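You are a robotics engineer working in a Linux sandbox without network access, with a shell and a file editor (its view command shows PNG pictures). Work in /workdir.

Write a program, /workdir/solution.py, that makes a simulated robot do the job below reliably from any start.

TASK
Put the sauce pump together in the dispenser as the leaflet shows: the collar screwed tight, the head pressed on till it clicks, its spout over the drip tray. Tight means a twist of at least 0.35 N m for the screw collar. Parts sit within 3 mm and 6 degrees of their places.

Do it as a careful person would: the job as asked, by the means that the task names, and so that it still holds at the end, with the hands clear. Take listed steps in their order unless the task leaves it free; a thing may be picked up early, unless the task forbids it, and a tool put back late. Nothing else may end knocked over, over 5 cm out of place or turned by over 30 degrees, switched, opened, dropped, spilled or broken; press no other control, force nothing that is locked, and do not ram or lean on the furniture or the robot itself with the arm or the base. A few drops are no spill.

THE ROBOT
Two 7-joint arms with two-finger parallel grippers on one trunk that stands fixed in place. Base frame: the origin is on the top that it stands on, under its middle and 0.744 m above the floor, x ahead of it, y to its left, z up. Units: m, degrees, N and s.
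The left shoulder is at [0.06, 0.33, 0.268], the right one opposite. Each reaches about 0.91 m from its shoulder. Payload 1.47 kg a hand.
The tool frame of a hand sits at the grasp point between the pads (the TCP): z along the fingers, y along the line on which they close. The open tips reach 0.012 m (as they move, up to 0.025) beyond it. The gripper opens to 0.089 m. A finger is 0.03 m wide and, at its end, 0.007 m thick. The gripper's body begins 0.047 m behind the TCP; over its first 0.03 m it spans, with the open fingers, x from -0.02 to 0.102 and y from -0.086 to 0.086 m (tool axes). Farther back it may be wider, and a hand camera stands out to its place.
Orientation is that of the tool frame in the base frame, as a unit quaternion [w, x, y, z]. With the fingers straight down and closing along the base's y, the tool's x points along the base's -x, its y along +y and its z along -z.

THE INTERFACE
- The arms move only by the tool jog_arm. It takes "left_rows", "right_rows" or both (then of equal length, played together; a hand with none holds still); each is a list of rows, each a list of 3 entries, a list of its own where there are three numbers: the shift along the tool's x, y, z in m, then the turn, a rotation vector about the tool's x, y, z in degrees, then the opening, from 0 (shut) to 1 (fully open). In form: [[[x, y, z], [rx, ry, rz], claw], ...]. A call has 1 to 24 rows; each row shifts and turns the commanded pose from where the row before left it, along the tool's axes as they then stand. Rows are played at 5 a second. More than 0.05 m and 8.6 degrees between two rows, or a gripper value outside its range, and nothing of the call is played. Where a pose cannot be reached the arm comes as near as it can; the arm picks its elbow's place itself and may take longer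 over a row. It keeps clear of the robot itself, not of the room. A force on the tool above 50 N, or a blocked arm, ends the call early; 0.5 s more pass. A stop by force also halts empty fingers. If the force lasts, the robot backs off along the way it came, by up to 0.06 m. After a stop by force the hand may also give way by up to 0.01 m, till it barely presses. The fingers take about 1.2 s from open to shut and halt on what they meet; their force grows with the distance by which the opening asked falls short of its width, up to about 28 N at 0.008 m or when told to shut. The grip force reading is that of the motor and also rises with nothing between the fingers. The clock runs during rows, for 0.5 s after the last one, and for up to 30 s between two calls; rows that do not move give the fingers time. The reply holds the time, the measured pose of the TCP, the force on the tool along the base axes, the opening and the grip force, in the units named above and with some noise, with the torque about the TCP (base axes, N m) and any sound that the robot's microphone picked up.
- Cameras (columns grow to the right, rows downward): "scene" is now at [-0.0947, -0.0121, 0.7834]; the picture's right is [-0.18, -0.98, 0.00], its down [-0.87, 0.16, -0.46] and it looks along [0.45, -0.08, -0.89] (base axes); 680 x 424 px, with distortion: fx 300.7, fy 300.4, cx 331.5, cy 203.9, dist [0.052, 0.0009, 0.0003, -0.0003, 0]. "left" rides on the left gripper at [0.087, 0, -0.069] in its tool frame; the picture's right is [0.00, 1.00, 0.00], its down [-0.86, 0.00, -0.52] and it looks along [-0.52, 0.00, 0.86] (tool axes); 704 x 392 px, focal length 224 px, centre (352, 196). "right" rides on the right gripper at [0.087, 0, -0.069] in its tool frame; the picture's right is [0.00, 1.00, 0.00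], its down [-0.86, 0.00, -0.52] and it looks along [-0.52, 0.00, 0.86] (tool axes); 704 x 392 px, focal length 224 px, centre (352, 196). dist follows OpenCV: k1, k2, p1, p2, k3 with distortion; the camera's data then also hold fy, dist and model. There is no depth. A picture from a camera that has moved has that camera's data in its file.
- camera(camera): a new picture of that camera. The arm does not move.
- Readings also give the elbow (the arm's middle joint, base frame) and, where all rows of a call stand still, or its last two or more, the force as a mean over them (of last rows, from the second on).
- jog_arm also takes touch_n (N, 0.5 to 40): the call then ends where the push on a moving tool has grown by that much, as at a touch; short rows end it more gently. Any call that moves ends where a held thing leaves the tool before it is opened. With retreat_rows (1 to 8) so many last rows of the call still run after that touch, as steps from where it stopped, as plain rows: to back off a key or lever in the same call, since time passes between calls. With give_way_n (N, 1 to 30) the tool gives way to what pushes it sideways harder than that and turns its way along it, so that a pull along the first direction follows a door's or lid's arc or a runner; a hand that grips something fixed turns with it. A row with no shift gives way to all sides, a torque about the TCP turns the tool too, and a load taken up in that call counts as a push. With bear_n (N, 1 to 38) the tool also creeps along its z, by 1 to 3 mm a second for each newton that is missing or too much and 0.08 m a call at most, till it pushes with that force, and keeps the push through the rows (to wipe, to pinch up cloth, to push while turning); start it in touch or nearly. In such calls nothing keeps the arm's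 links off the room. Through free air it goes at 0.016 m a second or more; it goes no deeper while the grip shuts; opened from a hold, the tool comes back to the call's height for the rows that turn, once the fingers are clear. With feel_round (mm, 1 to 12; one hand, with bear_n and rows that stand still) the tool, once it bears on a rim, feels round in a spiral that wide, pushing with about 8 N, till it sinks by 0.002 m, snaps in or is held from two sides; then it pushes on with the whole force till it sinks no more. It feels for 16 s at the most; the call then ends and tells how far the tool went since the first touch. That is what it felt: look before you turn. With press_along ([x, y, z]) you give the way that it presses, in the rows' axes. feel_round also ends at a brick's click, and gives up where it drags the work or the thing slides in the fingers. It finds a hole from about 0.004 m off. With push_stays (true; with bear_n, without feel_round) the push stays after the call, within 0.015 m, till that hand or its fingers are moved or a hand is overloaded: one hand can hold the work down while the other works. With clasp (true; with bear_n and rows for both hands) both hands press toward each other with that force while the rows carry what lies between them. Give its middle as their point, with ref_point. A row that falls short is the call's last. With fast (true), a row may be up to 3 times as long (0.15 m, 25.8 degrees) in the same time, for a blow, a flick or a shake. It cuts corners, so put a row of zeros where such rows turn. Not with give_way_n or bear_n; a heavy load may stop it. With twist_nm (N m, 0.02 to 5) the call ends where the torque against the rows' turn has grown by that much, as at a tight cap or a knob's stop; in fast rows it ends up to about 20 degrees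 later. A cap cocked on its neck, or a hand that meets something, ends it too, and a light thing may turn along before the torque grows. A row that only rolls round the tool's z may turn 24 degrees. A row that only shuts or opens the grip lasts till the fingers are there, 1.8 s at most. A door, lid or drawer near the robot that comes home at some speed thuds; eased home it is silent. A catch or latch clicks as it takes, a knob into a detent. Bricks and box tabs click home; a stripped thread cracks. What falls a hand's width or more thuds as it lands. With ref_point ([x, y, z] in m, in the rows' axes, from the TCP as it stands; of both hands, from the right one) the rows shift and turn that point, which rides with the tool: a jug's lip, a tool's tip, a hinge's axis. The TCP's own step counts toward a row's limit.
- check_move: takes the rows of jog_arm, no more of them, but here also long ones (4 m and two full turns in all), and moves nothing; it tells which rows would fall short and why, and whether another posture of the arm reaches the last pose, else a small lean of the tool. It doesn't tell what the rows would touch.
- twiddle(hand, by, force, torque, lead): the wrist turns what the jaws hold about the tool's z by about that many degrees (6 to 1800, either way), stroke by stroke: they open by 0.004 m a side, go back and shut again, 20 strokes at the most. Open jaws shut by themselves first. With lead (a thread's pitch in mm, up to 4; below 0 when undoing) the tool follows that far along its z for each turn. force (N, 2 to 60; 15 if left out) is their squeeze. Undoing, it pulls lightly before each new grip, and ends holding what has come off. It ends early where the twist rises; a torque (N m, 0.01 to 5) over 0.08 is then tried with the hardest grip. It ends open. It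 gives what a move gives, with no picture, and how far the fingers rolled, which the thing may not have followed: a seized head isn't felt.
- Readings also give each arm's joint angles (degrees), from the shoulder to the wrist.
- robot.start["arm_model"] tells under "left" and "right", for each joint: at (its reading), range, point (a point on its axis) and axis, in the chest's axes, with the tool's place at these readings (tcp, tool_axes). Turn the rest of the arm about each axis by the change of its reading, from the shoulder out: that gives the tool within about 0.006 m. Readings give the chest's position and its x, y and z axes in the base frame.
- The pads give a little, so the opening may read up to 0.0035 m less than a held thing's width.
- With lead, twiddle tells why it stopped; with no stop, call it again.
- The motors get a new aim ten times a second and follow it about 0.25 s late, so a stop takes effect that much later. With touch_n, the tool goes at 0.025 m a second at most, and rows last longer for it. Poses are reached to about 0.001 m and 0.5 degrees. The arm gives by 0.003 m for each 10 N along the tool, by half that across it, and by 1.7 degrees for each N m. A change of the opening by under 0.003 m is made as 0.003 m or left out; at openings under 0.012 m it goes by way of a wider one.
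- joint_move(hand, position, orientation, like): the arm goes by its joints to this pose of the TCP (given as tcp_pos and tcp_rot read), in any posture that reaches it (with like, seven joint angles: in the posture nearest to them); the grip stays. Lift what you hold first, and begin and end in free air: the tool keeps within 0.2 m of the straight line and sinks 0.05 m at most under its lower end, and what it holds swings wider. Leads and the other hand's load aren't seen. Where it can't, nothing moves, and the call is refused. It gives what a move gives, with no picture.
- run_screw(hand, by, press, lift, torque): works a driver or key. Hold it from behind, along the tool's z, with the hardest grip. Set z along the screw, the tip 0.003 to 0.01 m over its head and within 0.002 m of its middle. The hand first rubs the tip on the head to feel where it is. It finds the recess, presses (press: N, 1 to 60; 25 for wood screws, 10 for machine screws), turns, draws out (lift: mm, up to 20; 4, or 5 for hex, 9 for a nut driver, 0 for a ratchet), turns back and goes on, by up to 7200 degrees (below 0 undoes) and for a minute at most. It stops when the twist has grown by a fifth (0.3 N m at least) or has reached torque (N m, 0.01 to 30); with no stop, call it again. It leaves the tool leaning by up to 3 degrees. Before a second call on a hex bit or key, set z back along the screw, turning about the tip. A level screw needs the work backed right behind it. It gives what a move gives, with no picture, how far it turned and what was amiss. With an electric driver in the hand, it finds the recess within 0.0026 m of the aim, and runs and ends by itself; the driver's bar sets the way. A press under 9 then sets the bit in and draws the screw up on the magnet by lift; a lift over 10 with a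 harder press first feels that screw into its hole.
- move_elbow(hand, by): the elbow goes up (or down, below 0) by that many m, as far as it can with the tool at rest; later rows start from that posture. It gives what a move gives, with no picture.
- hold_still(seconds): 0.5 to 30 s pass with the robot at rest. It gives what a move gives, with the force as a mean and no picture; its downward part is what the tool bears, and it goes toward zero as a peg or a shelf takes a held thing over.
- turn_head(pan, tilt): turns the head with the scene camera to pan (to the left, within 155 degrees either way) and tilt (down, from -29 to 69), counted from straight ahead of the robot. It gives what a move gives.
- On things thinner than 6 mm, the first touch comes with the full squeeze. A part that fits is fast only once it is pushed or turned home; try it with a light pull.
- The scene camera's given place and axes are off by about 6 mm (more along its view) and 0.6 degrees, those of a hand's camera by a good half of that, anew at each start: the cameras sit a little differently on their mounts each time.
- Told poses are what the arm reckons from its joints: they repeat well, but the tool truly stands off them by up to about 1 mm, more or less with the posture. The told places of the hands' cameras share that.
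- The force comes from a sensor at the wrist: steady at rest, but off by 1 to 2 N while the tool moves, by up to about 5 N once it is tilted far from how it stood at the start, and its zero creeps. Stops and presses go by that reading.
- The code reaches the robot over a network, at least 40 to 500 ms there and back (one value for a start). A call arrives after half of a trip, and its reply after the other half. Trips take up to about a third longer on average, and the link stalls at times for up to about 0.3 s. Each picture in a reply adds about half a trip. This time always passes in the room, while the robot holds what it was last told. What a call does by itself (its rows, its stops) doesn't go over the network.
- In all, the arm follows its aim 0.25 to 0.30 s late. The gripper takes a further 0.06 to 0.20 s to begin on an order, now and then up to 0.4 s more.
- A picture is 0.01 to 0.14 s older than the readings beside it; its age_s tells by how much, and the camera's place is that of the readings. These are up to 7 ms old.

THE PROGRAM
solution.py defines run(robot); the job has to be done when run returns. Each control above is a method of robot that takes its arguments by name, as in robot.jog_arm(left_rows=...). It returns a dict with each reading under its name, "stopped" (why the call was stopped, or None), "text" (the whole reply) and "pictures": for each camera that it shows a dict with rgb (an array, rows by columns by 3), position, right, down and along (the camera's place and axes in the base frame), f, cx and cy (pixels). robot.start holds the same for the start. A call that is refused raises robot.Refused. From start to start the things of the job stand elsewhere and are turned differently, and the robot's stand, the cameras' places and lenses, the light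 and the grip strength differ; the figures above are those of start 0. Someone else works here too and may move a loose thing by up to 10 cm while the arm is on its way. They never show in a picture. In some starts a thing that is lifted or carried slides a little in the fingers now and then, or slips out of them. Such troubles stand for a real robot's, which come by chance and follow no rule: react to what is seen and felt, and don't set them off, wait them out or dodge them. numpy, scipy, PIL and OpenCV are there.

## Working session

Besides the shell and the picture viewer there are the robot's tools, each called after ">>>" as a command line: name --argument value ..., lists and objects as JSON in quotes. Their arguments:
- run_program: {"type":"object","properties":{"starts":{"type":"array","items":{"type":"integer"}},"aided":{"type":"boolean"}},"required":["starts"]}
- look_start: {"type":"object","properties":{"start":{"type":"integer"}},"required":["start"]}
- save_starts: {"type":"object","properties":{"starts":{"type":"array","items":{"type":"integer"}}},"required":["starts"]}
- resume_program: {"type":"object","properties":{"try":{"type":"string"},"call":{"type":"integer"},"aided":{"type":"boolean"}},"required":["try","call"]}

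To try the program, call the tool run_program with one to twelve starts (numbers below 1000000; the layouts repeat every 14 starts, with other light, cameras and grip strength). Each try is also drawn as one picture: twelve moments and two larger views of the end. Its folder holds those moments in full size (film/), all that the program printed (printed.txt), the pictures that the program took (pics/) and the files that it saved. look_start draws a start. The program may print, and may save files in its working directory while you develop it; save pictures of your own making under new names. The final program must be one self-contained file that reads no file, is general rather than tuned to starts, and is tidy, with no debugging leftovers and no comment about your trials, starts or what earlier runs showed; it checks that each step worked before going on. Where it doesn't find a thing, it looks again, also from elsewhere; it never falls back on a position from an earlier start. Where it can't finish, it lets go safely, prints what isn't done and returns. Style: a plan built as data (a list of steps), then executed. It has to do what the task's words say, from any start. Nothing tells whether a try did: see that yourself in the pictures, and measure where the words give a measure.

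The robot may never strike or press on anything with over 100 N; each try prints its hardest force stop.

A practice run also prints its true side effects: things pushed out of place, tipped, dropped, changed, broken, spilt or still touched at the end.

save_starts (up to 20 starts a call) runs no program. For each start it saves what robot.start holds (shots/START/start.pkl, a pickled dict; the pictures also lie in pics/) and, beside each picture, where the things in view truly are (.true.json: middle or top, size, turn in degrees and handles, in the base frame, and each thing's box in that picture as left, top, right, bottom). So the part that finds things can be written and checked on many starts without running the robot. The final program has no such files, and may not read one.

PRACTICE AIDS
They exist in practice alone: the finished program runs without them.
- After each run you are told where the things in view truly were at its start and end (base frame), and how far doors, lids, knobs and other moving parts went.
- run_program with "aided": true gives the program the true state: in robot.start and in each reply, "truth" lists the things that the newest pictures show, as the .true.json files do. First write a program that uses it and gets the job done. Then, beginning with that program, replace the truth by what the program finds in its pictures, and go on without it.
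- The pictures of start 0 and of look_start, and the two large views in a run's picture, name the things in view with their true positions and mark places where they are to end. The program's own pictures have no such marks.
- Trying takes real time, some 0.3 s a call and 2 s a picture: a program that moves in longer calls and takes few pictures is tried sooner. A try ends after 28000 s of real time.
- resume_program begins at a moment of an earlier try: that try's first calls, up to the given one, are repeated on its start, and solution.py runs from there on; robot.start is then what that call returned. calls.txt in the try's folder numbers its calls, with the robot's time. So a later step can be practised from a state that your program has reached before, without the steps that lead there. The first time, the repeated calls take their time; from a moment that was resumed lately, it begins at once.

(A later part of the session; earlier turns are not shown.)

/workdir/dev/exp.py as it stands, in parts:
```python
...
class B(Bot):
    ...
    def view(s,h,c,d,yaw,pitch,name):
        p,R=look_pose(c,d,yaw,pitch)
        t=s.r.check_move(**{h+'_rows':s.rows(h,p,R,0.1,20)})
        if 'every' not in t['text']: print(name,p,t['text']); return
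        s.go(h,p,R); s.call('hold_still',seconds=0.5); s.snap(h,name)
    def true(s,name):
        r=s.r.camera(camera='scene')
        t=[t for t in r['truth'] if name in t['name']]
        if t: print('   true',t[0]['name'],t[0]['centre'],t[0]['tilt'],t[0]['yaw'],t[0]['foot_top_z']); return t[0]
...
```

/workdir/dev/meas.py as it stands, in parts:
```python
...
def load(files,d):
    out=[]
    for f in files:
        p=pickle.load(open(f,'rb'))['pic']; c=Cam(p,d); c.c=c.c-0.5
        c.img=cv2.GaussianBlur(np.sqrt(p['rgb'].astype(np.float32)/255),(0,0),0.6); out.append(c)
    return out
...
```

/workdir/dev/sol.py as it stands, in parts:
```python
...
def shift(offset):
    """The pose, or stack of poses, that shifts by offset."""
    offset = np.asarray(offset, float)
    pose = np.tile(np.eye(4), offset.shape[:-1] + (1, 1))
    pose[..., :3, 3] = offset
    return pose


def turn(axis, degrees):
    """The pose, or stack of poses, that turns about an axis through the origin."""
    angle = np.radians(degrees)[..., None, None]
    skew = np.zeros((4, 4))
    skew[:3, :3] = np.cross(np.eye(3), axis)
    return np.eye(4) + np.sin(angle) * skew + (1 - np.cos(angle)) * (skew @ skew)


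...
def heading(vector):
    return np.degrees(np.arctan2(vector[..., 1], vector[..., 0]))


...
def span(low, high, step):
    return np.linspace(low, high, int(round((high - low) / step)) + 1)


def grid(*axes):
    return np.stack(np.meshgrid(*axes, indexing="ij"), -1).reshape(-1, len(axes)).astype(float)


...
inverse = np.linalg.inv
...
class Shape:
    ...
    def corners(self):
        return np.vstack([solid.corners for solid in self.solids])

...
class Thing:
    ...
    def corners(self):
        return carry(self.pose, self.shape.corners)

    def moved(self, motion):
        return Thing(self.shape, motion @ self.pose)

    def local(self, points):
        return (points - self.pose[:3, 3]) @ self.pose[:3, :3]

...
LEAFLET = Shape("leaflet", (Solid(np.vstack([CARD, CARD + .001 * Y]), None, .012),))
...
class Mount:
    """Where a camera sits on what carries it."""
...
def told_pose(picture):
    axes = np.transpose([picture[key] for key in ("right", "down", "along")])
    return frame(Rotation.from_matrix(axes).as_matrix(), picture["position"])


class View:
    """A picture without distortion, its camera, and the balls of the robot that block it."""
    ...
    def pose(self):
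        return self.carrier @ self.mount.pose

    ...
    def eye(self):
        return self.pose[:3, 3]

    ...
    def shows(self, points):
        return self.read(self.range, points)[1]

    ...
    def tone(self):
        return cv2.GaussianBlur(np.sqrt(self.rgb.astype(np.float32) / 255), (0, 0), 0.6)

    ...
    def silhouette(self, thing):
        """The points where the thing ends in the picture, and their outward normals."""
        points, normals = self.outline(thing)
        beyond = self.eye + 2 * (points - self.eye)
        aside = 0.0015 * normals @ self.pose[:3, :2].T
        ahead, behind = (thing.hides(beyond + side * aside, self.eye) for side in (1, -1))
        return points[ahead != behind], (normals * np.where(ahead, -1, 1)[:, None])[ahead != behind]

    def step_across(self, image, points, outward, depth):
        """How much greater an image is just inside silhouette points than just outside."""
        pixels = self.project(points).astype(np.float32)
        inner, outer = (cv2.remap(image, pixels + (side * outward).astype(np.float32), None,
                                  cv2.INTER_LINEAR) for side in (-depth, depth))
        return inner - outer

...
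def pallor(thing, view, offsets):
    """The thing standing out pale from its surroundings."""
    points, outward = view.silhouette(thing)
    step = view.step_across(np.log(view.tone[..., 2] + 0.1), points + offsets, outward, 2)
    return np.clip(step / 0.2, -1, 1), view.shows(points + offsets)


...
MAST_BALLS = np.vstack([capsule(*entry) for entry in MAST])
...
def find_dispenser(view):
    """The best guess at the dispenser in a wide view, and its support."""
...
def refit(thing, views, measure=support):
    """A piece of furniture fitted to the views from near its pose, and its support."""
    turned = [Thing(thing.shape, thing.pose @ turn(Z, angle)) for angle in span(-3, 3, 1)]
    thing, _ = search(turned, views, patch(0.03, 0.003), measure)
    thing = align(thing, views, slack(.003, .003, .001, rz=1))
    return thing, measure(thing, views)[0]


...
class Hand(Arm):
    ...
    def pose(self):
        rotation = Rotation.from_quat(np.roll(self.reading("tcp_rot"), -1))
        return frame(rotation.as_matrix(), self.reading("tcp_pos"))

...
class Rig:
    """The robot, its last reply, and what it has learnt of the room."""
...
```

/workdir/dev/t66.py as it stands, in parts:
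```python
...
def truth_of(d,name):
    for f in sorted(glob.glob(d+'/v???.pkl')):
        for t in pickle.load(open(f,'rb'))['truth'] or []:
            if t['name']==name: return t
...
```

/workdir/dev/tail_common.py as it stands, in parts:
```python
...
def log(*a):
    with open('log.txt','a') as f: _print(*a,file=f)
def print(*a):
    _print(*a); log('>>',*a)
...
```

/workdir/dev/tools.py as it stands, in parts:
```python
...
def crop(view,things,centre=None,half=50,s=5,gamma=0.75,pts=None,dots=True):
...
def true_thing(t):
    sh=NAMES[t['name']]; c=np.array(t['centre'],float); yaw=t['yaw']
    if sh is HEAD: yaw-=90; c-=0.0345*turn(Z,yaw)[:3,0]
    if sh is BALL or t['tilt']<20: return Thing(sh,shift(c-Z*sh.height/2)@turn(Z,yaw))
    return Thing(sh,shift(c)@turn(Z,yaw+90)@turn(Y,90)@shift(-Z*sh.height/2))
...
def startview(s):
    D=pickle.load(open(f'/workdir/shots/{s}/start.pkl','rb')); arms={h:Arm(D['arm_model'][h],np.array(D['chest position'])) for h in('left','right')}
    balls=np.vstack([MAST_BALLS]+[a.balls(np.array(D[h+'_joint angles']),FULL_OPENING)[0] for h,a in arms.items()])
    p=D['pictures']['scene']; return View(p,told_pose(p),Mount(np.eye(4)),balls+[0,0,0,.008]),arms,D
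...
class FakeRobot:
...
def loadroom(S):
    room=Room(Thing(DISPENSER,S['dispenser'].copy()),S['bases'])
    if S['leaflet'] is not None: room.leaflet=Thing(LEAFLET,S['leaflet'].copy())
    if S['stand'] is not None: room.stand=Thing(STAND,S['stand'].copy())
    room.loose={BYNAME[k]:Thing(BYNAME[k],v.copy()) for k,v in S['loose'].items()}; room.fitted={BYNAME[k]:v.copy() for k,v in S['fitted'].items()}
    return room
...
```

```bash
cd /workdir; cat src/20_shapes.py src/30_vision.py; cat dev/t66.py dev/tools.py
```

```text
# ---------------------------------------------------------------- what the things look like

WHITE, STEEL, BLACK, GREEN, FLOOR = range(1, 6)


def rod(start, end, radius, colour):
    run = np.subtract(end, start)
    pose = shift(start) @ turn(Y, 90 - np.degrees(np.arctan2(run[2], run[0])))
    return drum([(0, radius), (np.linalg.norm(run), radius)], colour, pose, 12)


BARREL = Shape("barrel", (
    drum([(0, .0068), (.022, .0068)], WHITE),
    drum([(.022, .0068), (.033, .0154), (.094, .0154)], WHITE),
    drum([(.094, .0194), (.107, .0194)], WHITE)), (circle(.107, .0125),))
BALL = Shape("ball", (
    drum([(.007 * (1 - np.cos(a)), .007 * np.sin(a)) for a in np.radians(span(4, 176, 21.5))],
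         STEEL, count=16),))
SPRING = Shape("spring", (drum([(0, .0108), (.042, .0108)], STEEL),))
PLUNGER = Shape("plunger", (
    drum([(0, .0115), (.015, .0115)], WHITE),
    drum([(.015, .006), (.055, .006)], STEEL),
    drum([(.055, .0048), (.0645, .0048), (.0655, .004)], STEEL, count=16)))
COLLAR = Shape("collar", (drum([(0, .0253), (.028, .0253)], BLACK, count=32),),
               (circle(.028, .007), circle(0, .021)))
RING = Shape("portion ring", (drum([(0, .0123), (.014, .0123)], GREEN),),
             (circle(.014, .007), circle(0, .007)))
HEAD = Shape("head", (
    drum([(0, .0152), (.0197, .0152)], WHITE),
    drum([(.0197, .0179), (.0265, .0179), (.029, .016)], GREEN),
    rod((.014, 0, .014), (.076, 0, .017), .004, WHITE),
    rod((.076, 0, .017), (.083, 0, .004), .004, WHITE)))

DISPENSER = Shape("dispenser", (
    box((-.07, .125), (-.075, .075), (-.003, 0), FLOOR),
    box((.062, .118), (-.048, .048), (0, .005), FLOOR),
    drum([(0, .055), (.09, .055)], count=48),
    drum([(.09, .0565), (.0945, .0565)], count=48),
    drum([(.0945, .02), (.11, .02)])), (circle(.11, .0162),))
DEPTH, LENGTH = (-.465, .385), (-.65, .65)  # the counter that the dispenser is screwed to
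SCREWS = grid((-.06, .1155), (-.0655, .0655), [0])
FITTINGS = Shape("screws", tuple(drum([(0, .0035), (.002, .0035)], pose=shift(screw), count=8)
                                 for screw in SCREWS))
STAND = Shape("drying stand", (
    box((-.104, .104), (-.0315, .0315), (0, .008), FLOOR),
    drum([(.008, .0195), (.062, .0195)], pose=shift(-.075 * X)),
    drum([(.008, .006), (.016, .006)], count=12),
    drum([(.008, .006), (.016, .006)], pose=shift(.07 * X), count=12)))
CARD = np.array([(x, y, z) for x in (-.21, .21) for y, z in ((-.0965, 0), (.038, .265))])
LEAFLET = Shape("leaflet", (Solid(np.vstack([CARD, CARD + .001 * Y]), None, .012),))
TENT = Shape("leaflet with its prop", (
    Solid(np.vstack([CARD, grid((-.21, .21), [.0965], [0])]), None, .02),))
FOOT = Shape("foot of an arm", (drum([(-.012, .065), (.016, .065)]),))
FOOTPLATE = Shape("footplate", (box((-.072, .072), (-.072, .072), (-.008, 0)),))

FULL_OPENING = 0.0887


def fingertip(width):
    """How far the fingertips reach beyond the TCP at an opening."""
    return np.sqrt(0.055 ** 2 - (width / 2 - 0.0087) ** 2) - 0.030


@lru_cache(maxsize=None)
def fingers(width):
    """The two finger plates with their pads, in the tool frame."""
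    tip, solids = fingertip(width), []
    for side in (1, -1):
        face, seam, back = side * (width / 2 + np.array([0.0003, 0.002, 0.008]))
        solids += [box((-.015, .015), (seam, back), (tip - .04, tip), spacing=0.002),
                   box((-.014, .014), (face, seam), (tip - .039, tip - .001), spacing=0.002)]
    return Shape("fingers", tuple(solids))
# ---------------------------------------------------------------- pictures and edges

BINS = 12
IN_PLACE = np.zeros((1, 3))
MOUNT_SLACK = np.r_[[0.005] * 3, np.radians([0.4] * 3)]


def slack(x=0.0, y=0.0, z=0.0, rx=0.0, ry=0.0, rz=0.0):
    """How far a pose may be off, along and about three axes."""
    return np.r_[x, y, z, np.radians([rx, ry, rz])] + 1e-6


@dataclass(eq=False)
class Mount:
    """Where a camera sits on what carries it."""
    pose: np.ndarray


def told_pose(picture):
    axes = np.transpose([picture[key] for key in ("right", "down", "along")])
    return frame(Rotation.from_matrix(axes).as_matrix(), picture["position"])


class View:
    """A picture without distortion, its camera, and the balls of the robot that block it."""

    def __init__(self, picture, carrier, mount, balls, width=None):
        self.carrier, self.mount, self.balls, self.width = carrier, mount, balls, width
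        self.focal = np.array([picture["f"], picture.get("fy", picture["f"])])
        self.centre = np.array([picture["cx"], picture["cy"]]) - 0.5
        self.rgb = np.asarray(picture["rgb"], np.uint8)
        self.field = np.full(self.rgb.shape[:2], 255, np.uint8)
        if "dist" in picture:
            lens = (np.vstack([np.c_[np.diag(self.focal), self.centre], Z]),
                    np.array(picture["dist"]))
            self.rgb, self.field = cv2.undistort(self.rgb, *lens), cv2.undistort(self.field, *lens)
        if width is not None:
            self.field[int(0.87 * len(self.field)):] = 0  # the gripper's own body
        self.size = np.array(self.rgb.shape[1::-1])
        self.glitters = {}
        self.uncover()

    @property
    def pose(self):
        return self.carrier @ self.mount.pose

    @property
    def eye(self):
        return self.pose[:3, 3]

    def project(self, points):
        local = (points - self.eye) @ self.pose[:3, :3]
        return local[..., :2] / np.maximum(local[..., 2:], 1e-4) * self.focal + self.centre

    def index(self, points):
        """Row and column of the pixels that show points."""
        pixels = np.clip(np.rint(self.project(points)), 0, self.size - 1).astype(int)
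        return pixels[..., 1], pixels[..., 0]

    def paint(self, canvas, points, value):
        """Fills the outline of the points' convex hull, as far as it lies before the camera."""
        depth = (points - self.eye) @ self.pose[:3, 2] - 0.01
        front, back = depth > 0, depth <= 0
        if front.any():
            share = (depth[front, None] / (depth[front, None] - depth[back]))[..., None]
            cuts = points[front, None] * (1 - share) + points[back] * share
            pixels = self.project(np.vstack([points[front], cuts.reshape(-1, 3)]))
            hull = cv2.convexHull(np.rint(pixels * 8).astype(np.int32))
            cv2.fillConvexPoly(canvas, hull, value, shift=3)

    def uncover(self):
        """Works out, for each pixel, how far the view is free of the robot."""
        self.range = np.full(self.rgb.shape[:2], 9.0, np.float32)
        sight, radii = self.balls[:, :3] - self.eye, self.balls[:, 3]
        distance, pose = np.linalg.norm(sight, axis=1), self.pose
        across = unit(np.cross(sight, pose[:3, 1]))
        axes = np.stack([across, np.cross(unit(sight), across), across], 1)
        for k in np.argsort(radii - distance):
            if sight[k] @ pose[:3, 2] > 1.1 * radii[k]:
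                radius = radii[k] / np.sqrt(1 - (radii[k] / distance[k]) ** 2)
                rim = self.balls[k, :3] + circle(0, radius, 12) @ axes[k]
                self.paint(self.range, rim, distance[k] - 0.7 * radii[k])
        self.range = cv2.erode(self.range * (self.field == 255), np.ones((5, 5)), borderValue=0)

    def blot(self, thing, border):
        """The pixels that a thing and a border round it take up; of its floors, only the rims."""
        blot = np.zeros(self.field.shape, bool)
        for solid in thing.shape.solids:
            layer = np.zeros_like(self.field)
            outward = border * np.sign(solid.corners - solid.middle)
            self.paint(layer, carry(thing.pose, solid.corners + outward), 1)
            if solid.colour == FLOOR:
                face = (solid.corners - 1.5 * outward * (1, 1, 0))[outward[:, 2] > 0]
                self.paint(layer, carry(thing.pose, face), 0)
            blot |= layer > 0
        return blot

    def cover(self, things, border=0.003, sparing=None):
        """Blanks out things that are accounted for, except where a spared one is before them."""
        self.uncover()
        spared = sparing and self.blot(sparing, 0.0015)
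        for thing in things:
            blank = self.blot(thing, border)
            if sparing and not thing.hides(sparing.middle[None], self.eye)[0]:
                blank &= ~spared
            self.range[blank] = 0

    def read(self, image, points, *layers):
        """An image's values at points, and which of the points are shown."""
        rows, columns = self.index(points)
        shown = np.linalg.norm(points - self.eye, axis=-1) < self.range[rows, columns]
        return image[(*layers, rows, columns)], shown

    def shows(self, points):
        return self.read(self.range, points)[1]

    @cached_property
    def tone(self):
        return cv2.GaussianBlur(np.sqrt(self.rgb.astype(np.float32) / 255), (0, 0), 0.6)

    @cached_property
    def slopes(self):
        return [cv2.Scharr(self.tone, -1, *order, scale=1 / 32) for order in ((1, 0), (0, 1))]

    @cached_property
    def edginess(self):
        """For each direction and pixel, how clear an edge runs there (0 to 255)."""
        du, dv = self.slopes
        uu, uv, vv = ((a * b).sum(2) for a, b in ((du, du), (du, dv), (dv, dv)))
        total = uu + vv
        floor = 0.02 ** 2 + 0.15 * cv2.dilate(total, np.ones((3, 3)))
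        layers = []
        for angle in np.arange(BINS) * np.pi / BINS:
            cos, sin = float(np.cos(angle)), float(np.sin(angle))
            across = cos * cos * uu + 2 * cos * sin * uv + sin * sin * vv
            layers.append((255 * across / (across + 5 * (total - across) + floor)).clip(0, 255))
        return np.array(layers).astype(np.uint8)

    @cached_property
    def greenness(self):
        red, green, blue = np.moveaxis(np.log(self.tone + 0.05), 2, 0)
        return np.clip((green - np.maximum(red, blue) - 0.015) / 0.04, 0, 1)

    @cached_property
    def blueness(self):
        red, _, blue = np.moveaxis(np.log(self.tone + 0.05), 2, 0)
        return np.clip((blue - red - 0.03) / 0.12, 0, 1)

    def stir(self, reach):
        """For each pixel, how strong an edge that is not blanked out lies within reach (0 to 1)."""
        du, dv = self.slopes
        strength = np.sqrt((du * du + dv * dv).sum(2)) * (self.range > 1)
        disc = cv2.getStructuringElement(cv2.MORPH_ELLIPSE, (2 * int(reach) + 1,) * 2)
        return np.clip((cv2.dilate(strength, disc) - 0.03) / 0.06, 0, 1)

    def glitter(self, window):
        """How much the picture changes every way within a window, beyond its grain (0 to 1)."""
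        if window not in self.glitters:
            grey = self.tone.mean(2)
            change = cv2.cornerMinEigenVal(grey, window).clip(0)
            light = cv2.blur(grey * grey, (window, window)) + 0.005
            change = (change - 2 * np.quantile(change * light, 0.3) / light).clip(0)
            self.glitters[window] = change / (change + 0.012 ** 2)
        return self.glitters[window]

    def outline(self, thing, screens=()):
        """The thing's edge points that no screen hides, and their normals in the picture."""
        points, tangents = thing.outline(self.eye)
        for screen in screens:
            seen = ~screen.hides(points, self.eye)
            points, tangents = points[seen], tangents[seen]
        along = unit(self.project(points + 1e-4 * tangents) - self.project(points))
        return points, np.c_[-along[:, 1], along[:, 0]]

    def silhouette(self, thing):
        """The points where the thing ends in the picture, and their outward normals."""
        points, normals = self.outline(thing)
        beyond = self.eye + 2 * (points - self.eye)
        aside = 0.0015 * normals @ self.pose[:3, :2].T
        ahead, behind = (thing.hides(beyond + side * aside, self.eye) for side in (1, -1))
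        return points[ahead != behind], (normals * np.where(ahead, -1, 1)[:, None])[ahead != behind]

    def step_across(self, image, points, outward, depth):
        """How much greater an image is just inside silhouette points than just outside."""
        pixels = self.project(points).astype(np.float32)
        inner, outer = (cv2.remap(image, pixels + (side * outward).astype(np.float32), None,
                                  cv2.INTER_LINEAR) for side in (-depth, depth))
        return inner - outer

    def nearest_edges(self, points, normals, reach):
        """Distance in pixels along the normals to the best edge nearby, and its weight."""
        steps = span(-reach - 1, reach + 1, 0.25)
        line = np.float32(self.project(points)[:, None] + steps[:, None] * normals[:, None])
        tones = cv2.remap(self.tone, line[..., 0], line[..., 1], cv2.INTER_CUBIC,
                          borderMode=cv2.BORDER_REPLICATE)
        slope = np.linalg.norm(tones[:, 4:] - tones[:, :-4], axis=2)
        before, here, after, steps = slope[:, :-2], slope[:, 1:-1], slope[:, 2:], steps[3:-3]
        peaks = np.where((here >= before) & (here > after), here, 0)
        best = np.arange(len(points)), np.argmax(peaks * np.exp(-0.5 * (steps / reach) ** 2), 1)
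        bend = np.minimum(before[best] - 2 * here[best] + after[best], -1e-9)
        offset = steps[best[1]] + np.clip(0.125 * (before[best] - after[best]) / bend, -0.2, 0.2)
        return offset, np.clip(peaks[best] / 0.08, 0, 1)


def evidence(gauge):
    """Makes a measure for a thing at many offsets: the mean of what the gauge reads in the
    views, held down where they show little of it, the more so the stricter it is."""
    def measure(thing, views, offsets=IN_PLACE, strictness=0.25):
        found, asked = np.zeros(len(offsets)), 0.2
        for view in views:
            values, shown = gauge(thing, view, offsets[:, None])
            count = max(shown.shape[1], 1)
            share = shown.sum(1) / count
            found = found + share * (values * shown).sum(1) / count
            asked = asked + share * (share + strictness * (1 - share))
        return found / asked
    return measure


@evidence
def support(thing, view, offsets):
    """Edges along the thing's outline."""
    points, normals = view.outline(thing)
    bins = np.rint(heading(normals) * BINS / 180).astype(int) % BINS
    values, shown = view.read(view.edginess, points + offsets, bins)
    return values / 255, shown


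@evidence
def pallor(thing, view, offsets):
    """The thing standing out pale from its surroundings."""
    points, outward = view.silhouette(thing)
    step = view.step_across(np.log(view.tone[..., 2] + 0.1), points + offsets, outward, 2)
    return np.clip(step / 0.2, -1, 1), view.shows(points + offsets)


@evidence
def verdure(thing, view, offsets):
    """Green on the thing's green solid."""
    solid = next(solid for solid in thing.shape.solids if solid.colour == GREEN)
    return view.read(view.greenness, carry(thing.pose, solid.core) + offsets)


@evidence
def azure(thing, view, offsets):
    """Blue all over the thing's first solid."""
    core = thing.shape.solids[0].core
    points = grid(*map(np.linspace, core.min(0), core.max(0), (9, 3, 1)))
    return view.read(view.blueness, carry(thing.pose, points) + offsets)


@evidence
def sparkle(thing, view, offsets):
    """Glints all over a steel thing, and none round it."""
    scale = view.focal[0] / np.linalg.norm(thing.middle - view.eye)
    glitter = view.glitter(2 * int(np.clip(0.002 * scale, 1, 4)) + 1)
    points, outward = view.silhouette(thing)
    outward = outward @ view.pose[:3, :2].T
    inner, shown = view.read(glitter, points - 0.002 * outward + offsets)
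    outer = [np.multiply(*view.read(glitter, points + way * outward + offsets))
             for way in (0.003, 0.005)]
    return inner - 0.8 * sum(outer), shown


def search(candidates, views, offsets, measure=support):
    """The candidate and offset that measure best, of equals the least moved, and that measure."""
    scores = np.array([measure(thing, views, offsets) for thing in candidates])
    scores -= 0.001 * np.linalg.norm(offsets, axis=1)
    which, where = np.unravel_index(scores.argmax(), scores.shape)
    return candidates[which].moved(shift(offsets[where])), scores.max()


def likeliest(findings):
    """Of pairs of a thing and its measure, the one that measures best."""
    return max(findings, key=lambda finding: finding[1], default=(None, 0))


def align(thing, views, leeway, axes=np.eye(3), screens=(), calibrate=False,
          reaches=(3, 2, 2, 1.5, 1.5)):
    """Fits the thing's pose to the edges in the views, within a leeway along the given axes.

    With calibrate, the views' common mount is fitted too, also to the fingers that they show.
    """
    thing = replace(thing)
    stiffness = np.r_[leeway, MOUNT_SLACK if calibrate else slack()] ** -2.0
    gone = np.zeros(12)
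    for reach in reaches:
        slopes, offsets, weights = [np.zeros((0, 12))], [[]], [[]]
        for view in views:
            points, normals = view.outline(thing, screens)
            shown = view.shows(points)
            sights = [(points[shown], normals[shown], 1)]
            if calibrate:
                sights.append((*finger_edges(view), 0))
            for points, normals, free in sights:
                if len(points):
                    offset, weight = view.nearest_edges(points, normals, reach)
                    local = (points - view.eye) @ view.pose[:3, :3]
                    pull = normals * view.focal / local[:, 2:]
                    pull = np.c_[pull, -(pull * local[:, :2]).sum(1) / local[:, 2]]
                    push = free * pull @ view.pose[:3, :3].T
                    slopes.append(np.c_[push @ axes, np.cross(points - thing.middle, push) @ axes,
                                        -pull, -np.cross(local, pull)])
                    offsets.append(offset)
                    weights.append(weight ** 2)
        slopes, offsets, weights = (np.concatenate(rows) for rows in (slopes, offsets, weights))
        step = np.zeros(12)
        for scale in (reach, reach / 2, reach / 3, reach / 4):
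            trust = weights / (1 + ((offsets - slopes @ step) / scale) ** 2)
            step = np.linalg.solve(slopes.T * trust @ slopes + np.diag(stiffness),
                                   slopes.T * trust @ offsets - stiffness * gone)
        gone += step
        pivot = frame(axes, thing.middle)
        thing.pose = pivot @ twist(step[:6]) @ inverse(pivot) @ thing.pose
        if calibrate:
            views[0].mount.pose = views[0].mount.pose @ twist(step[6:])
    return thing


def finger_edges(view):
    """The points and normals where a hand camera sees its own fingertips against the scene."""
    own = Thing(fingers(view.width), view.carrier)
    points, outward = view.silhouette(own)
    local = own.local(points)
    depth = np.where(abs(local[:, 1]) > view.width / 2 + 0.004, 0.015, 0.03)
    keep = local[:, 2] > fingertip(view.width) - depth
    return points[keep], outward[keep]


def centre_on_fingers(view):
    """Shifts a hand camera's mount roughly into place: where its dark fingers show best."""
    points, outward = finger_edges(view)
    offsets = grid(*[span(-0.012, 0.012, 0.0008)] * 3)
    points = points - (offsets @ view.pose[:3, :3].T)[:, None]
    step = view.step_across(np.log(view.tone.max(2) + 0.05), points, outward, 1.5)
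    view.mount.pose = view.mount.pose @ shift(offsets[np.clip(step, -0.4, 0.4).sum(1).argmin()])
    view.uncover()
from tools import *
def truth_of(d,name):
    for f in sorted(glob.glob(d+'/v???.pkl')):
        for t in pickle.load(open(f,'rb'))['truth'] or []:
            if t['name']==name: return t
FULL=[d for d in sorted(glob.glob('runs/0[2-9]*')) if os.path.exists(d+'/s02.pkl') and os.path.exists(d+'/start.pkl')]
if __name__=='__main__':
  for d in FULL:
    room=loadroom(pickle.load(open(d+'/s02.pkl','rb'))); t=truth_of(d,'sauce pump leaflet')
    e=np.linalg.norm(room.leaflet.middle-t['centre'])*1000; a=wrap(heading(room.leaflet.pose[:3,0])-t['yaw'])
    sc=[l.split()[1][:4] for l in open(d+'/log.txt') if l.startswith('furniture') and 'stand' not in l]
    print(d[5:8],d.split('start')[1],'%.0f/%.0f'%(e,a),*(sc if e>8 else sc[-1:]),end=' | ')
import sys,pickle,glob,json,time,os
sys.path.insert(0,'/workdir/dev')
import build; open('/workdir/dev/sol.py','w').write(build.text(True))
from sol import *
from mont import mont
import sol; sol.log=lambda *a:None
np.set_printoptions(precision=4,suppress=True,linewidth=170)
def toolpose(L,h):
    w,x,y,z=L[h+'_tcp_rot']; return frame(Rotation.from_quat([x,y,z,w]).as_matrix(),L[h+'_tcp_pos'])
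NOMINAL=frame(Rotation.from_matrix(np.array([[0,1,0],[-0.8563,0,-0.5165],[-0.5165,0,0.8563]]).T).as_matrix(),[0.087,0,-0.069])
def oldview(f,h,mount):
    D=pickle.load(open(f,'rb')); L=D['last']
    return View(D['pic'],toolpose(L,h),mount,np.zeros((0,4)),L[h+'_gripper_width'])
def crop(view,things,centre=None,half=50,s=5,gamma=0.75,pts=None,dots=True):
    if centre is None: centre=view.project(things[0].middle)
    if np.isscalar(half): half=(half,half)
    o=np.array(centre)-half; M=np.array([[s,0,-o[0]*s],[0,s,-o[1]*s]],float)
    im=cv2.warpAffine(view.rgb[:,:,::-1].copy(),M,(int(2*half[0]*s),int(2*half[1]*s)),flags=cv2.INTER_CUBIC); im=(255*(im/255.)**gamma).astype(np.uint8)
    P=[] if pts is None else [pts]
    for t in things:
        p,n=view.outline(t); P.append(p[view.shows(p)])
    if dots and P:
        for u in (view.project(np.vstack(P))-o)*s:
            if abs(u).max()<1e4: cv2.circle(im,(int(u[0]*8),int(u[1]*8)),8 if s>1.5 else 5,(255,0,255),-1,cv2.LINE_AA,3)
    return im
def label(im,t):
    cv2.putText(im,str(t),(3,14),0,0.45,(0,0,0),3); cv2.putText(im,str(t),(3,14),0,0.45,(0,255,255),1); return im
def fmt(T): return (T[:3,3]*1000).round(1).tolist(),Rotation.from_matrix(T[:3,:3]).as_rotvec(degrees=True).round(2).tolist()
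NAMES={'pump barrel':BARREL,'valve ball':BALL,'pump spring':SPRING,'pump plunger':PLUNGER,'portion ring':RING,'screw collar':COLLAR,'pump head':HEAD,'drying stand':STAND,'sauce pump leaflet':LEAFLET}
def true_thing(t):
    sh=NAMES[t['name']]; c=np.array(t['centre'],float); yaw=t['yaw']
    if sh is HEAD: yaw-=90; c-=0.0345*turn(Z,yaw)[:3,0]
    if sh is BALL or t['tilt']<20: return Thing(sh,shift(c-Z*sh.height/2)@turn(Z,yaw))
    return Thing(sh,shift(c)@turn(Z,yaw+90)@turn(Y,90)@shift(-Z*sh.height/2))
def truths(s):
    T={}
    top=None
    for k in [s]+[k for k in SHOTS if k%14==s%14]:
      for c in ('scene','left','right'):
        for t in json.load(open(f'/workdir/shots/{k}/pics/000_{c}.true.json'))['things']:
            if t['name'] in NAMES: T.setdefault(NAMES[t['name']].name,true_thing(t))
    return T
M0=Mount(NOMINAL@twist(np.r_[-.0061,-.0008,-.0018,np.radians([.02,.24,.13])]))
M32=Mount(NOMINAL@twist(np.r_[.0008,.0039,-.0026,np.radians([.14,.21,.08])]))
def startview(s):
    D=pickle.load(open(f'/workdir/shots/{s}/start.pkl','rb')); arms={h:Arm(D['arm_model'][h],np.array(D['chest position'])) for h in('left','right')}
    balls=np.vstack([MAST_BALLS]+[a.balls(np.array(D[h+'_joint angles']),FULL_OPENING)[0] for h,a in arms.items()])
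    p=D['pictures']['scene']; return View(p,told_pose(p),Mount(np.eye(4)),balls+[0,0,0,.008]),arms,D
SHOTS=sorted(int(s) for s in os.listdir('/workdir/shots'))
class FakeRobot:
    class Refused(Exception): pass
    def __init__(s,D): s.start=D; s.state=dict(D); s.n=0
    def joint_move(s,hand,position,orientation,like):
        s.state=dict(s.state); s.state.update({hand+'_joint angles':like,hand+'_tcp_pos':position,hand+'_tcp_rot':orientation,'stopped':None}); s.n+=1; return s.state
def fakerig(s):
    v,arms,D=startview(s); rig=Rig(FakeRobot(D)); T=truths(s); lay=pickle.load(open('/workdir/dev/layouts_raw.pkl','rb'))
    P=np.mean([lay[k] for k in lay if k%14==s%14],0); P=shift([P[0,3],P[1,3],T['leaflet'].pose[2,3]+.003])@turn(Z,heading(P[:3,0]))
    rig.room=room=Room(Thing(DISPENSER,P),[h.base for h in rig.hands]); room.leaflet=T['leaflet']; room.stand=T.get('drying stand') or find_stand(room,[v])[0]
    room.loose={t.shape:t for t in T.values() if t.shape in PARTS}
    for t in room.loose.values():
        if lean(t.pose)<45: t.pose[2,3]=room.floor(t.pose[:3,3])
    return rig
BYNAME={s.name:s for s in PARTS}
def loadroom(S):
    room=Room(Thing(DISPENSER,S['dispenser'].copy()),S['bases'])
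    if S['leaflet'] is not None: room.leaflet=Thing(LEAFLET,S['leaflet'].copy())
    if S['stand'] is not None: room.stand=Thing(STAND,S['stand'].copy())
    room.loose={BYNAME[k]:Thing(BYNAME[k],v.copy()) for k,v in S['loose'].items()}; room.fitted={BYNAME[k]:v.copy() for k,v in S['fitted'].items()}
    return room
def loadview(f,mounts=None):
    D=pickle.load(open(f,'rb')); pic=D['pic']; pic['rgb']=cv2.imdecode(pic['png'],1)
    m=mounts[D['hand']] if mounts else Mount(D['state']['mounts'][D['hand']].copy())
    if int(f.split('runs/')[1][:3])<=16: D['balls'][:,3]+=np.where((D['balls'][:,3]>.005)&(D['balls'][:,3]<.016),.0053,0)
    v=View(pic,D['carrier'],m,D['balls'],D['width']); v.D=D; v.truth={NAMES[t['name']]:true_thing(t) for t in D['truth'] or [] if t['name'] in NAMES}; return v
def loadrun(d):
    F=sorted(glob.glob(d+'/v???.pkl')); S=pickle.load(open(d+'/end.pkl','rb')) if os.path.exists(d+'/end.pkl') else pickle.load(open(F[-1],'rb'))['state']
    mounts={k:Mount(v) for k,v in S['mounts'].items()}; V=[loadview(f,mounts) for f in F]; T={}
    for v in V:
        for k,t in v.truth.items(): T.setdefault(k,t)
    return loadroom(S),V,T
SURVEYS=sorted(glob.glob('/workdir/runs/01[456]_start*'),key=lambda d:int(d.split('start')[-1])%14)
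def rigof(d,f='end.pkl'):
    D=pickle.load(open(d+'/start.pkl','rb')); rig=Rig(FakeRobot(D)); S=pickle.load(open(d+'/'+f,'rb')); S=S.get('state',S); rig.room=loadroom(S)
    rig.ready=rig.hands
    for h in rig.hands: h.mount.pose=S['mounts'][h.name]
    return rig
def chain(rig,part,t,keep=None):
    out=[]; rig.room.loose[part.shape]=t
    for k in range(7):
        t0=time.time()
        try: e,d=next_errand(rig,part)
        except Setback: return out+['NONE %.0fs'%(time.time()-t0)]
        out.append('%s %s c%.1f tilt%.0f lean%.0f %.0fs'%('pump' if d else 'SHOVE' if e.part.shoved else e.thing.shape.name,e.hand.name[0],e.cost,180-lean(e.thing.pose@e.grasp if e.part.shoved else e.grasp),lean(e.place),time.time()-t0))
        if keep is not None: keep.append(e)
        if d: return out
        rig.room.loose[e.thing.shape]=Thing(e.thing.shape,e.place)
    return out+['LONG']
sol.fmt=fmt; sol.wrong=lambda *a:None; sol.TAG=['']
Shape.__repr__=lambda s:s.name
```

```bash
cd /workdir; cat > dev/t67.py <<'E'
from t66 import *
def sceneview(d):
    D=pickle.load(open(d+'/start.pkl','rb')); rig=Rig(FakeRobot(D))
    J=json.load(open(d+'/pics/000_scene.json')); rgb=cv2.imread(d+'/pics/000_scene.png')[:,:,::-1]
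    p=D['pictures']['scene']; p=dict(p); p['rgb']=rgb
    balls = np.vstack([MAST_BALLS[MAST_BALLS[:, 2] < 0.6], *(hand.bulk for hand in rig.hands)])
    return View(p,told_pose(p),Mount(np.eye(4)),balls+(0,0,0,.008))
if __name__=='__main__':
    d=sys.argv[1]
    v=sceneview(d); room=loadroom(pickle.load(open(d+'/s02.pkl','rb'))); t=true_thing(truth_of(d,'sauce pump leaflet'))
    tt=truth_of(d,'sauce pump leaflet'); t=Thing(LEAFLET,turn(Z,tt['yaw'])); t=t.moved(shift(tt['centre']-t.middle))
    print(pallor(t,[v]),pallor(room.leaflet,[v]),refit(t,[v],pallor)[1], room.dispenser.local(t.pose[:3,3]), heading((inverse(room.dispenser.pose)@t.pose)[:3,0]))
    ims=[crop(v,[x],centre=(340,212),half=(340,212),s=1.3) for x in (room.leaflet,t)]
    cv2.imwrite('v/a.png',np.vstack(ims))
E
python dev/t67.py runs/042_start262
```

```text
[0.1405] [0.3858] 0.47943692364075924 [-0.2708  0.0189 -0.0019] 100.51315706790179
```

View /workdir/v/a.png

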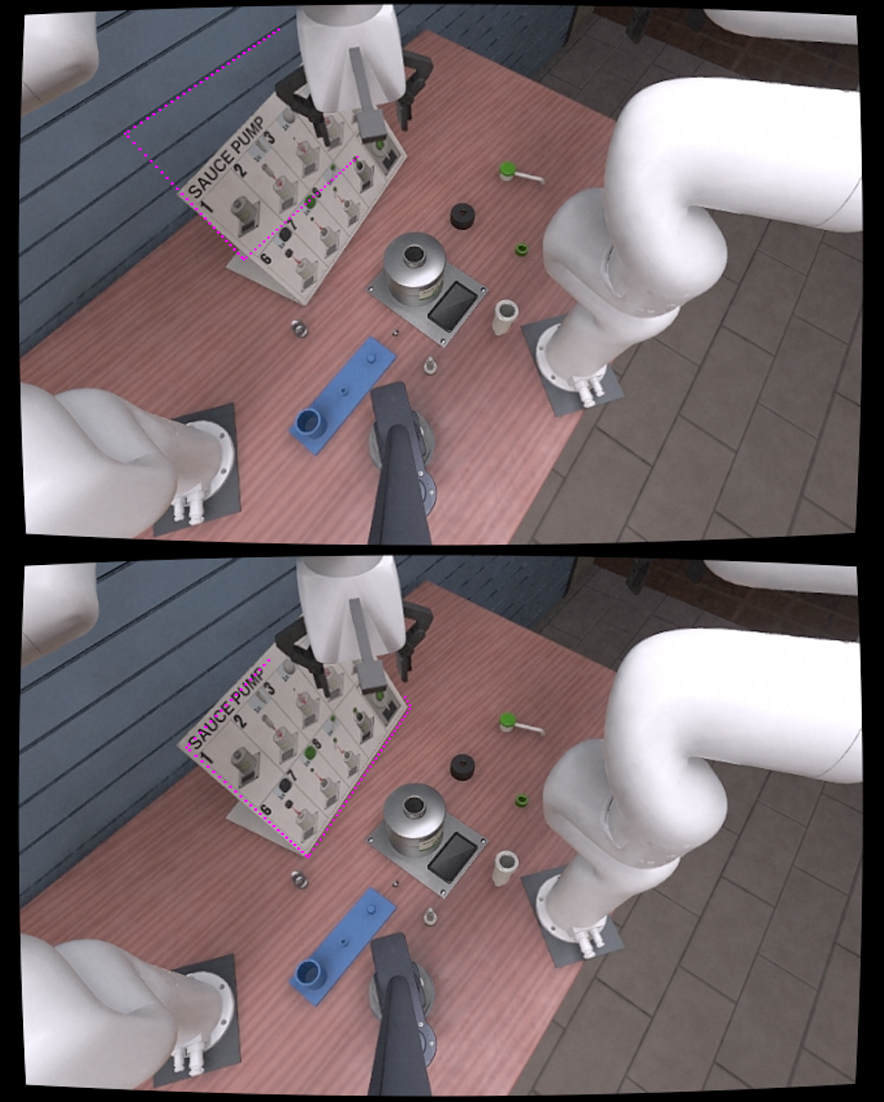

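```bash
cd /workdir; cat > dev/t68.py <<'E'
from t67 import *
# collect (name, scene view, room with dispenser from the scene, true leaflet)
import multiprocessing as mp
def true_leaflet(tt):
    t=Thing(LEAFLET,turn(Z,tt['yaw'])); return t.moved(shift(tt['centre']-t.middle))
def one(key):
    if isinstance(key,int):
        v,arms,D=startview(key); tt=None
        for k in [key]+[k for k in SHOTS if k%14==key%14]:
            for c in ('scene','left','right'):
                for t in json.load(open(f'/workdir/shots/{k}/pics/000_{c}.true.json'))['things']:
                    if t['name']=='sauce pump leaflet' and tt is None and k==key: tt=t
    else:
        v=sceneview(key); tt=truth_of(key,'sauce pump leaflet')
    if tt is None: return None
    disp,s=find_dispenser(v)
    return key,disp.pose,s,true_leaflet(tt).pose
if __name__=='__main__':
    keys=SHOTS+[d for d in FULL if os.path.exists(d+'/pics/000_scene.png')]
    with mp.Pool(2) as p: R=[r for r in p.map(one,keys) if r]
    pickle.dump(R,open('/tmp/leaf_cases.pkl','wb')); print(len(R),len(keys))
    L=np.array([np.r_[(inverse(d)@l)[:3,3],heading((inverse(d)@l)[:3,0])] for k,d,s,l in R if s>.34])
    print(L.min(0),L.max(0)); print([(k,round(s,2)) for k,d,s,l in R if s<.36])
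E
time OMP_NUM_THREADS=1 python dev/t68.py
```

```text
149 149
[-0.3259 -0.1142 -0.0095 78.6784] [ -0.1901   0.1138  -0.0004 110.4553]
[]
real	2m41.595s
user	5m4.632s
sys	0m1.935s
```

```bash
cd /workdir; cat > dev/t69.py <<'E'
from t68 import *
def mk(depths,comb):
    @evidence
    def pal(thing, view, offsets):
        points, outward = view.silhouette(thing)
        im=np.log(view.tone[..., 2] + 0.1)
        step = comb([np.clip(view.step_across(im, points + offsets, outward, d)/0.2,-1,1) for d in depths],axis=0)
        return step, view.shows(points + offsets)
    return pal
VAR={'2':mk((2,),np.mean),'4':mk((4,),np.mean),'3,6':mk((3,6),np.mean),'2,4,7':mk((2,4,7),np.mean)}
def one(c):
    key,d,s,l=c
    v=startview(key)[0] if isinstance(key,int) else sceneview(key)
    T=Thing(LEAFLET,l); out={}
    behind = d @ shift((-0.28, 0, -0.003))
    turned = [Thing(LEAFLET, behind @ turn(Z, 90 + angle)) for angle in span(-40, 40, 2.5)]
    offsets = grid(span(-.15, .15, .0075), span(-.24, .24, .0075), [0]) @ behind[:3, :3].T
    for n,m in VAR.items():
        sc=np.array([m(t,[v],offsets) for t in turned])
        err=np.array([np.linalg.norm(t.corners[None]+offsets[:,None]-T.corners,axis=2).max(1) for t in turned])
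        out[n]=sc[err<.035].max(),sc[err>.07].max()
    return key,out
if __name__=='__main__':
    C=pickle.load(open('/tmp/leaf_cases.pkl','rb'))
    with mp.Pool(2) as p: R=p.map(one,C)
    for n in VAR:
        M=sorted((round(o[n][0]-o[n][1],2),round(o[n][0],2),str(k)[-7:]) for k,o in R)
        print(n,M[:8],'median',M[len(M)//2][0],'min true',min(m[1] for m in M),'max false',max(o[n][1] for k,o in R))
E
time OMP_NUM_THREADS=1 python dev/t69.py 2>&1 | sed 's/np.float64//g'
```

```text
Still running in the background as job /tmp/bash_jobs.1000/5685b11da9c8 (pid 8643).
```

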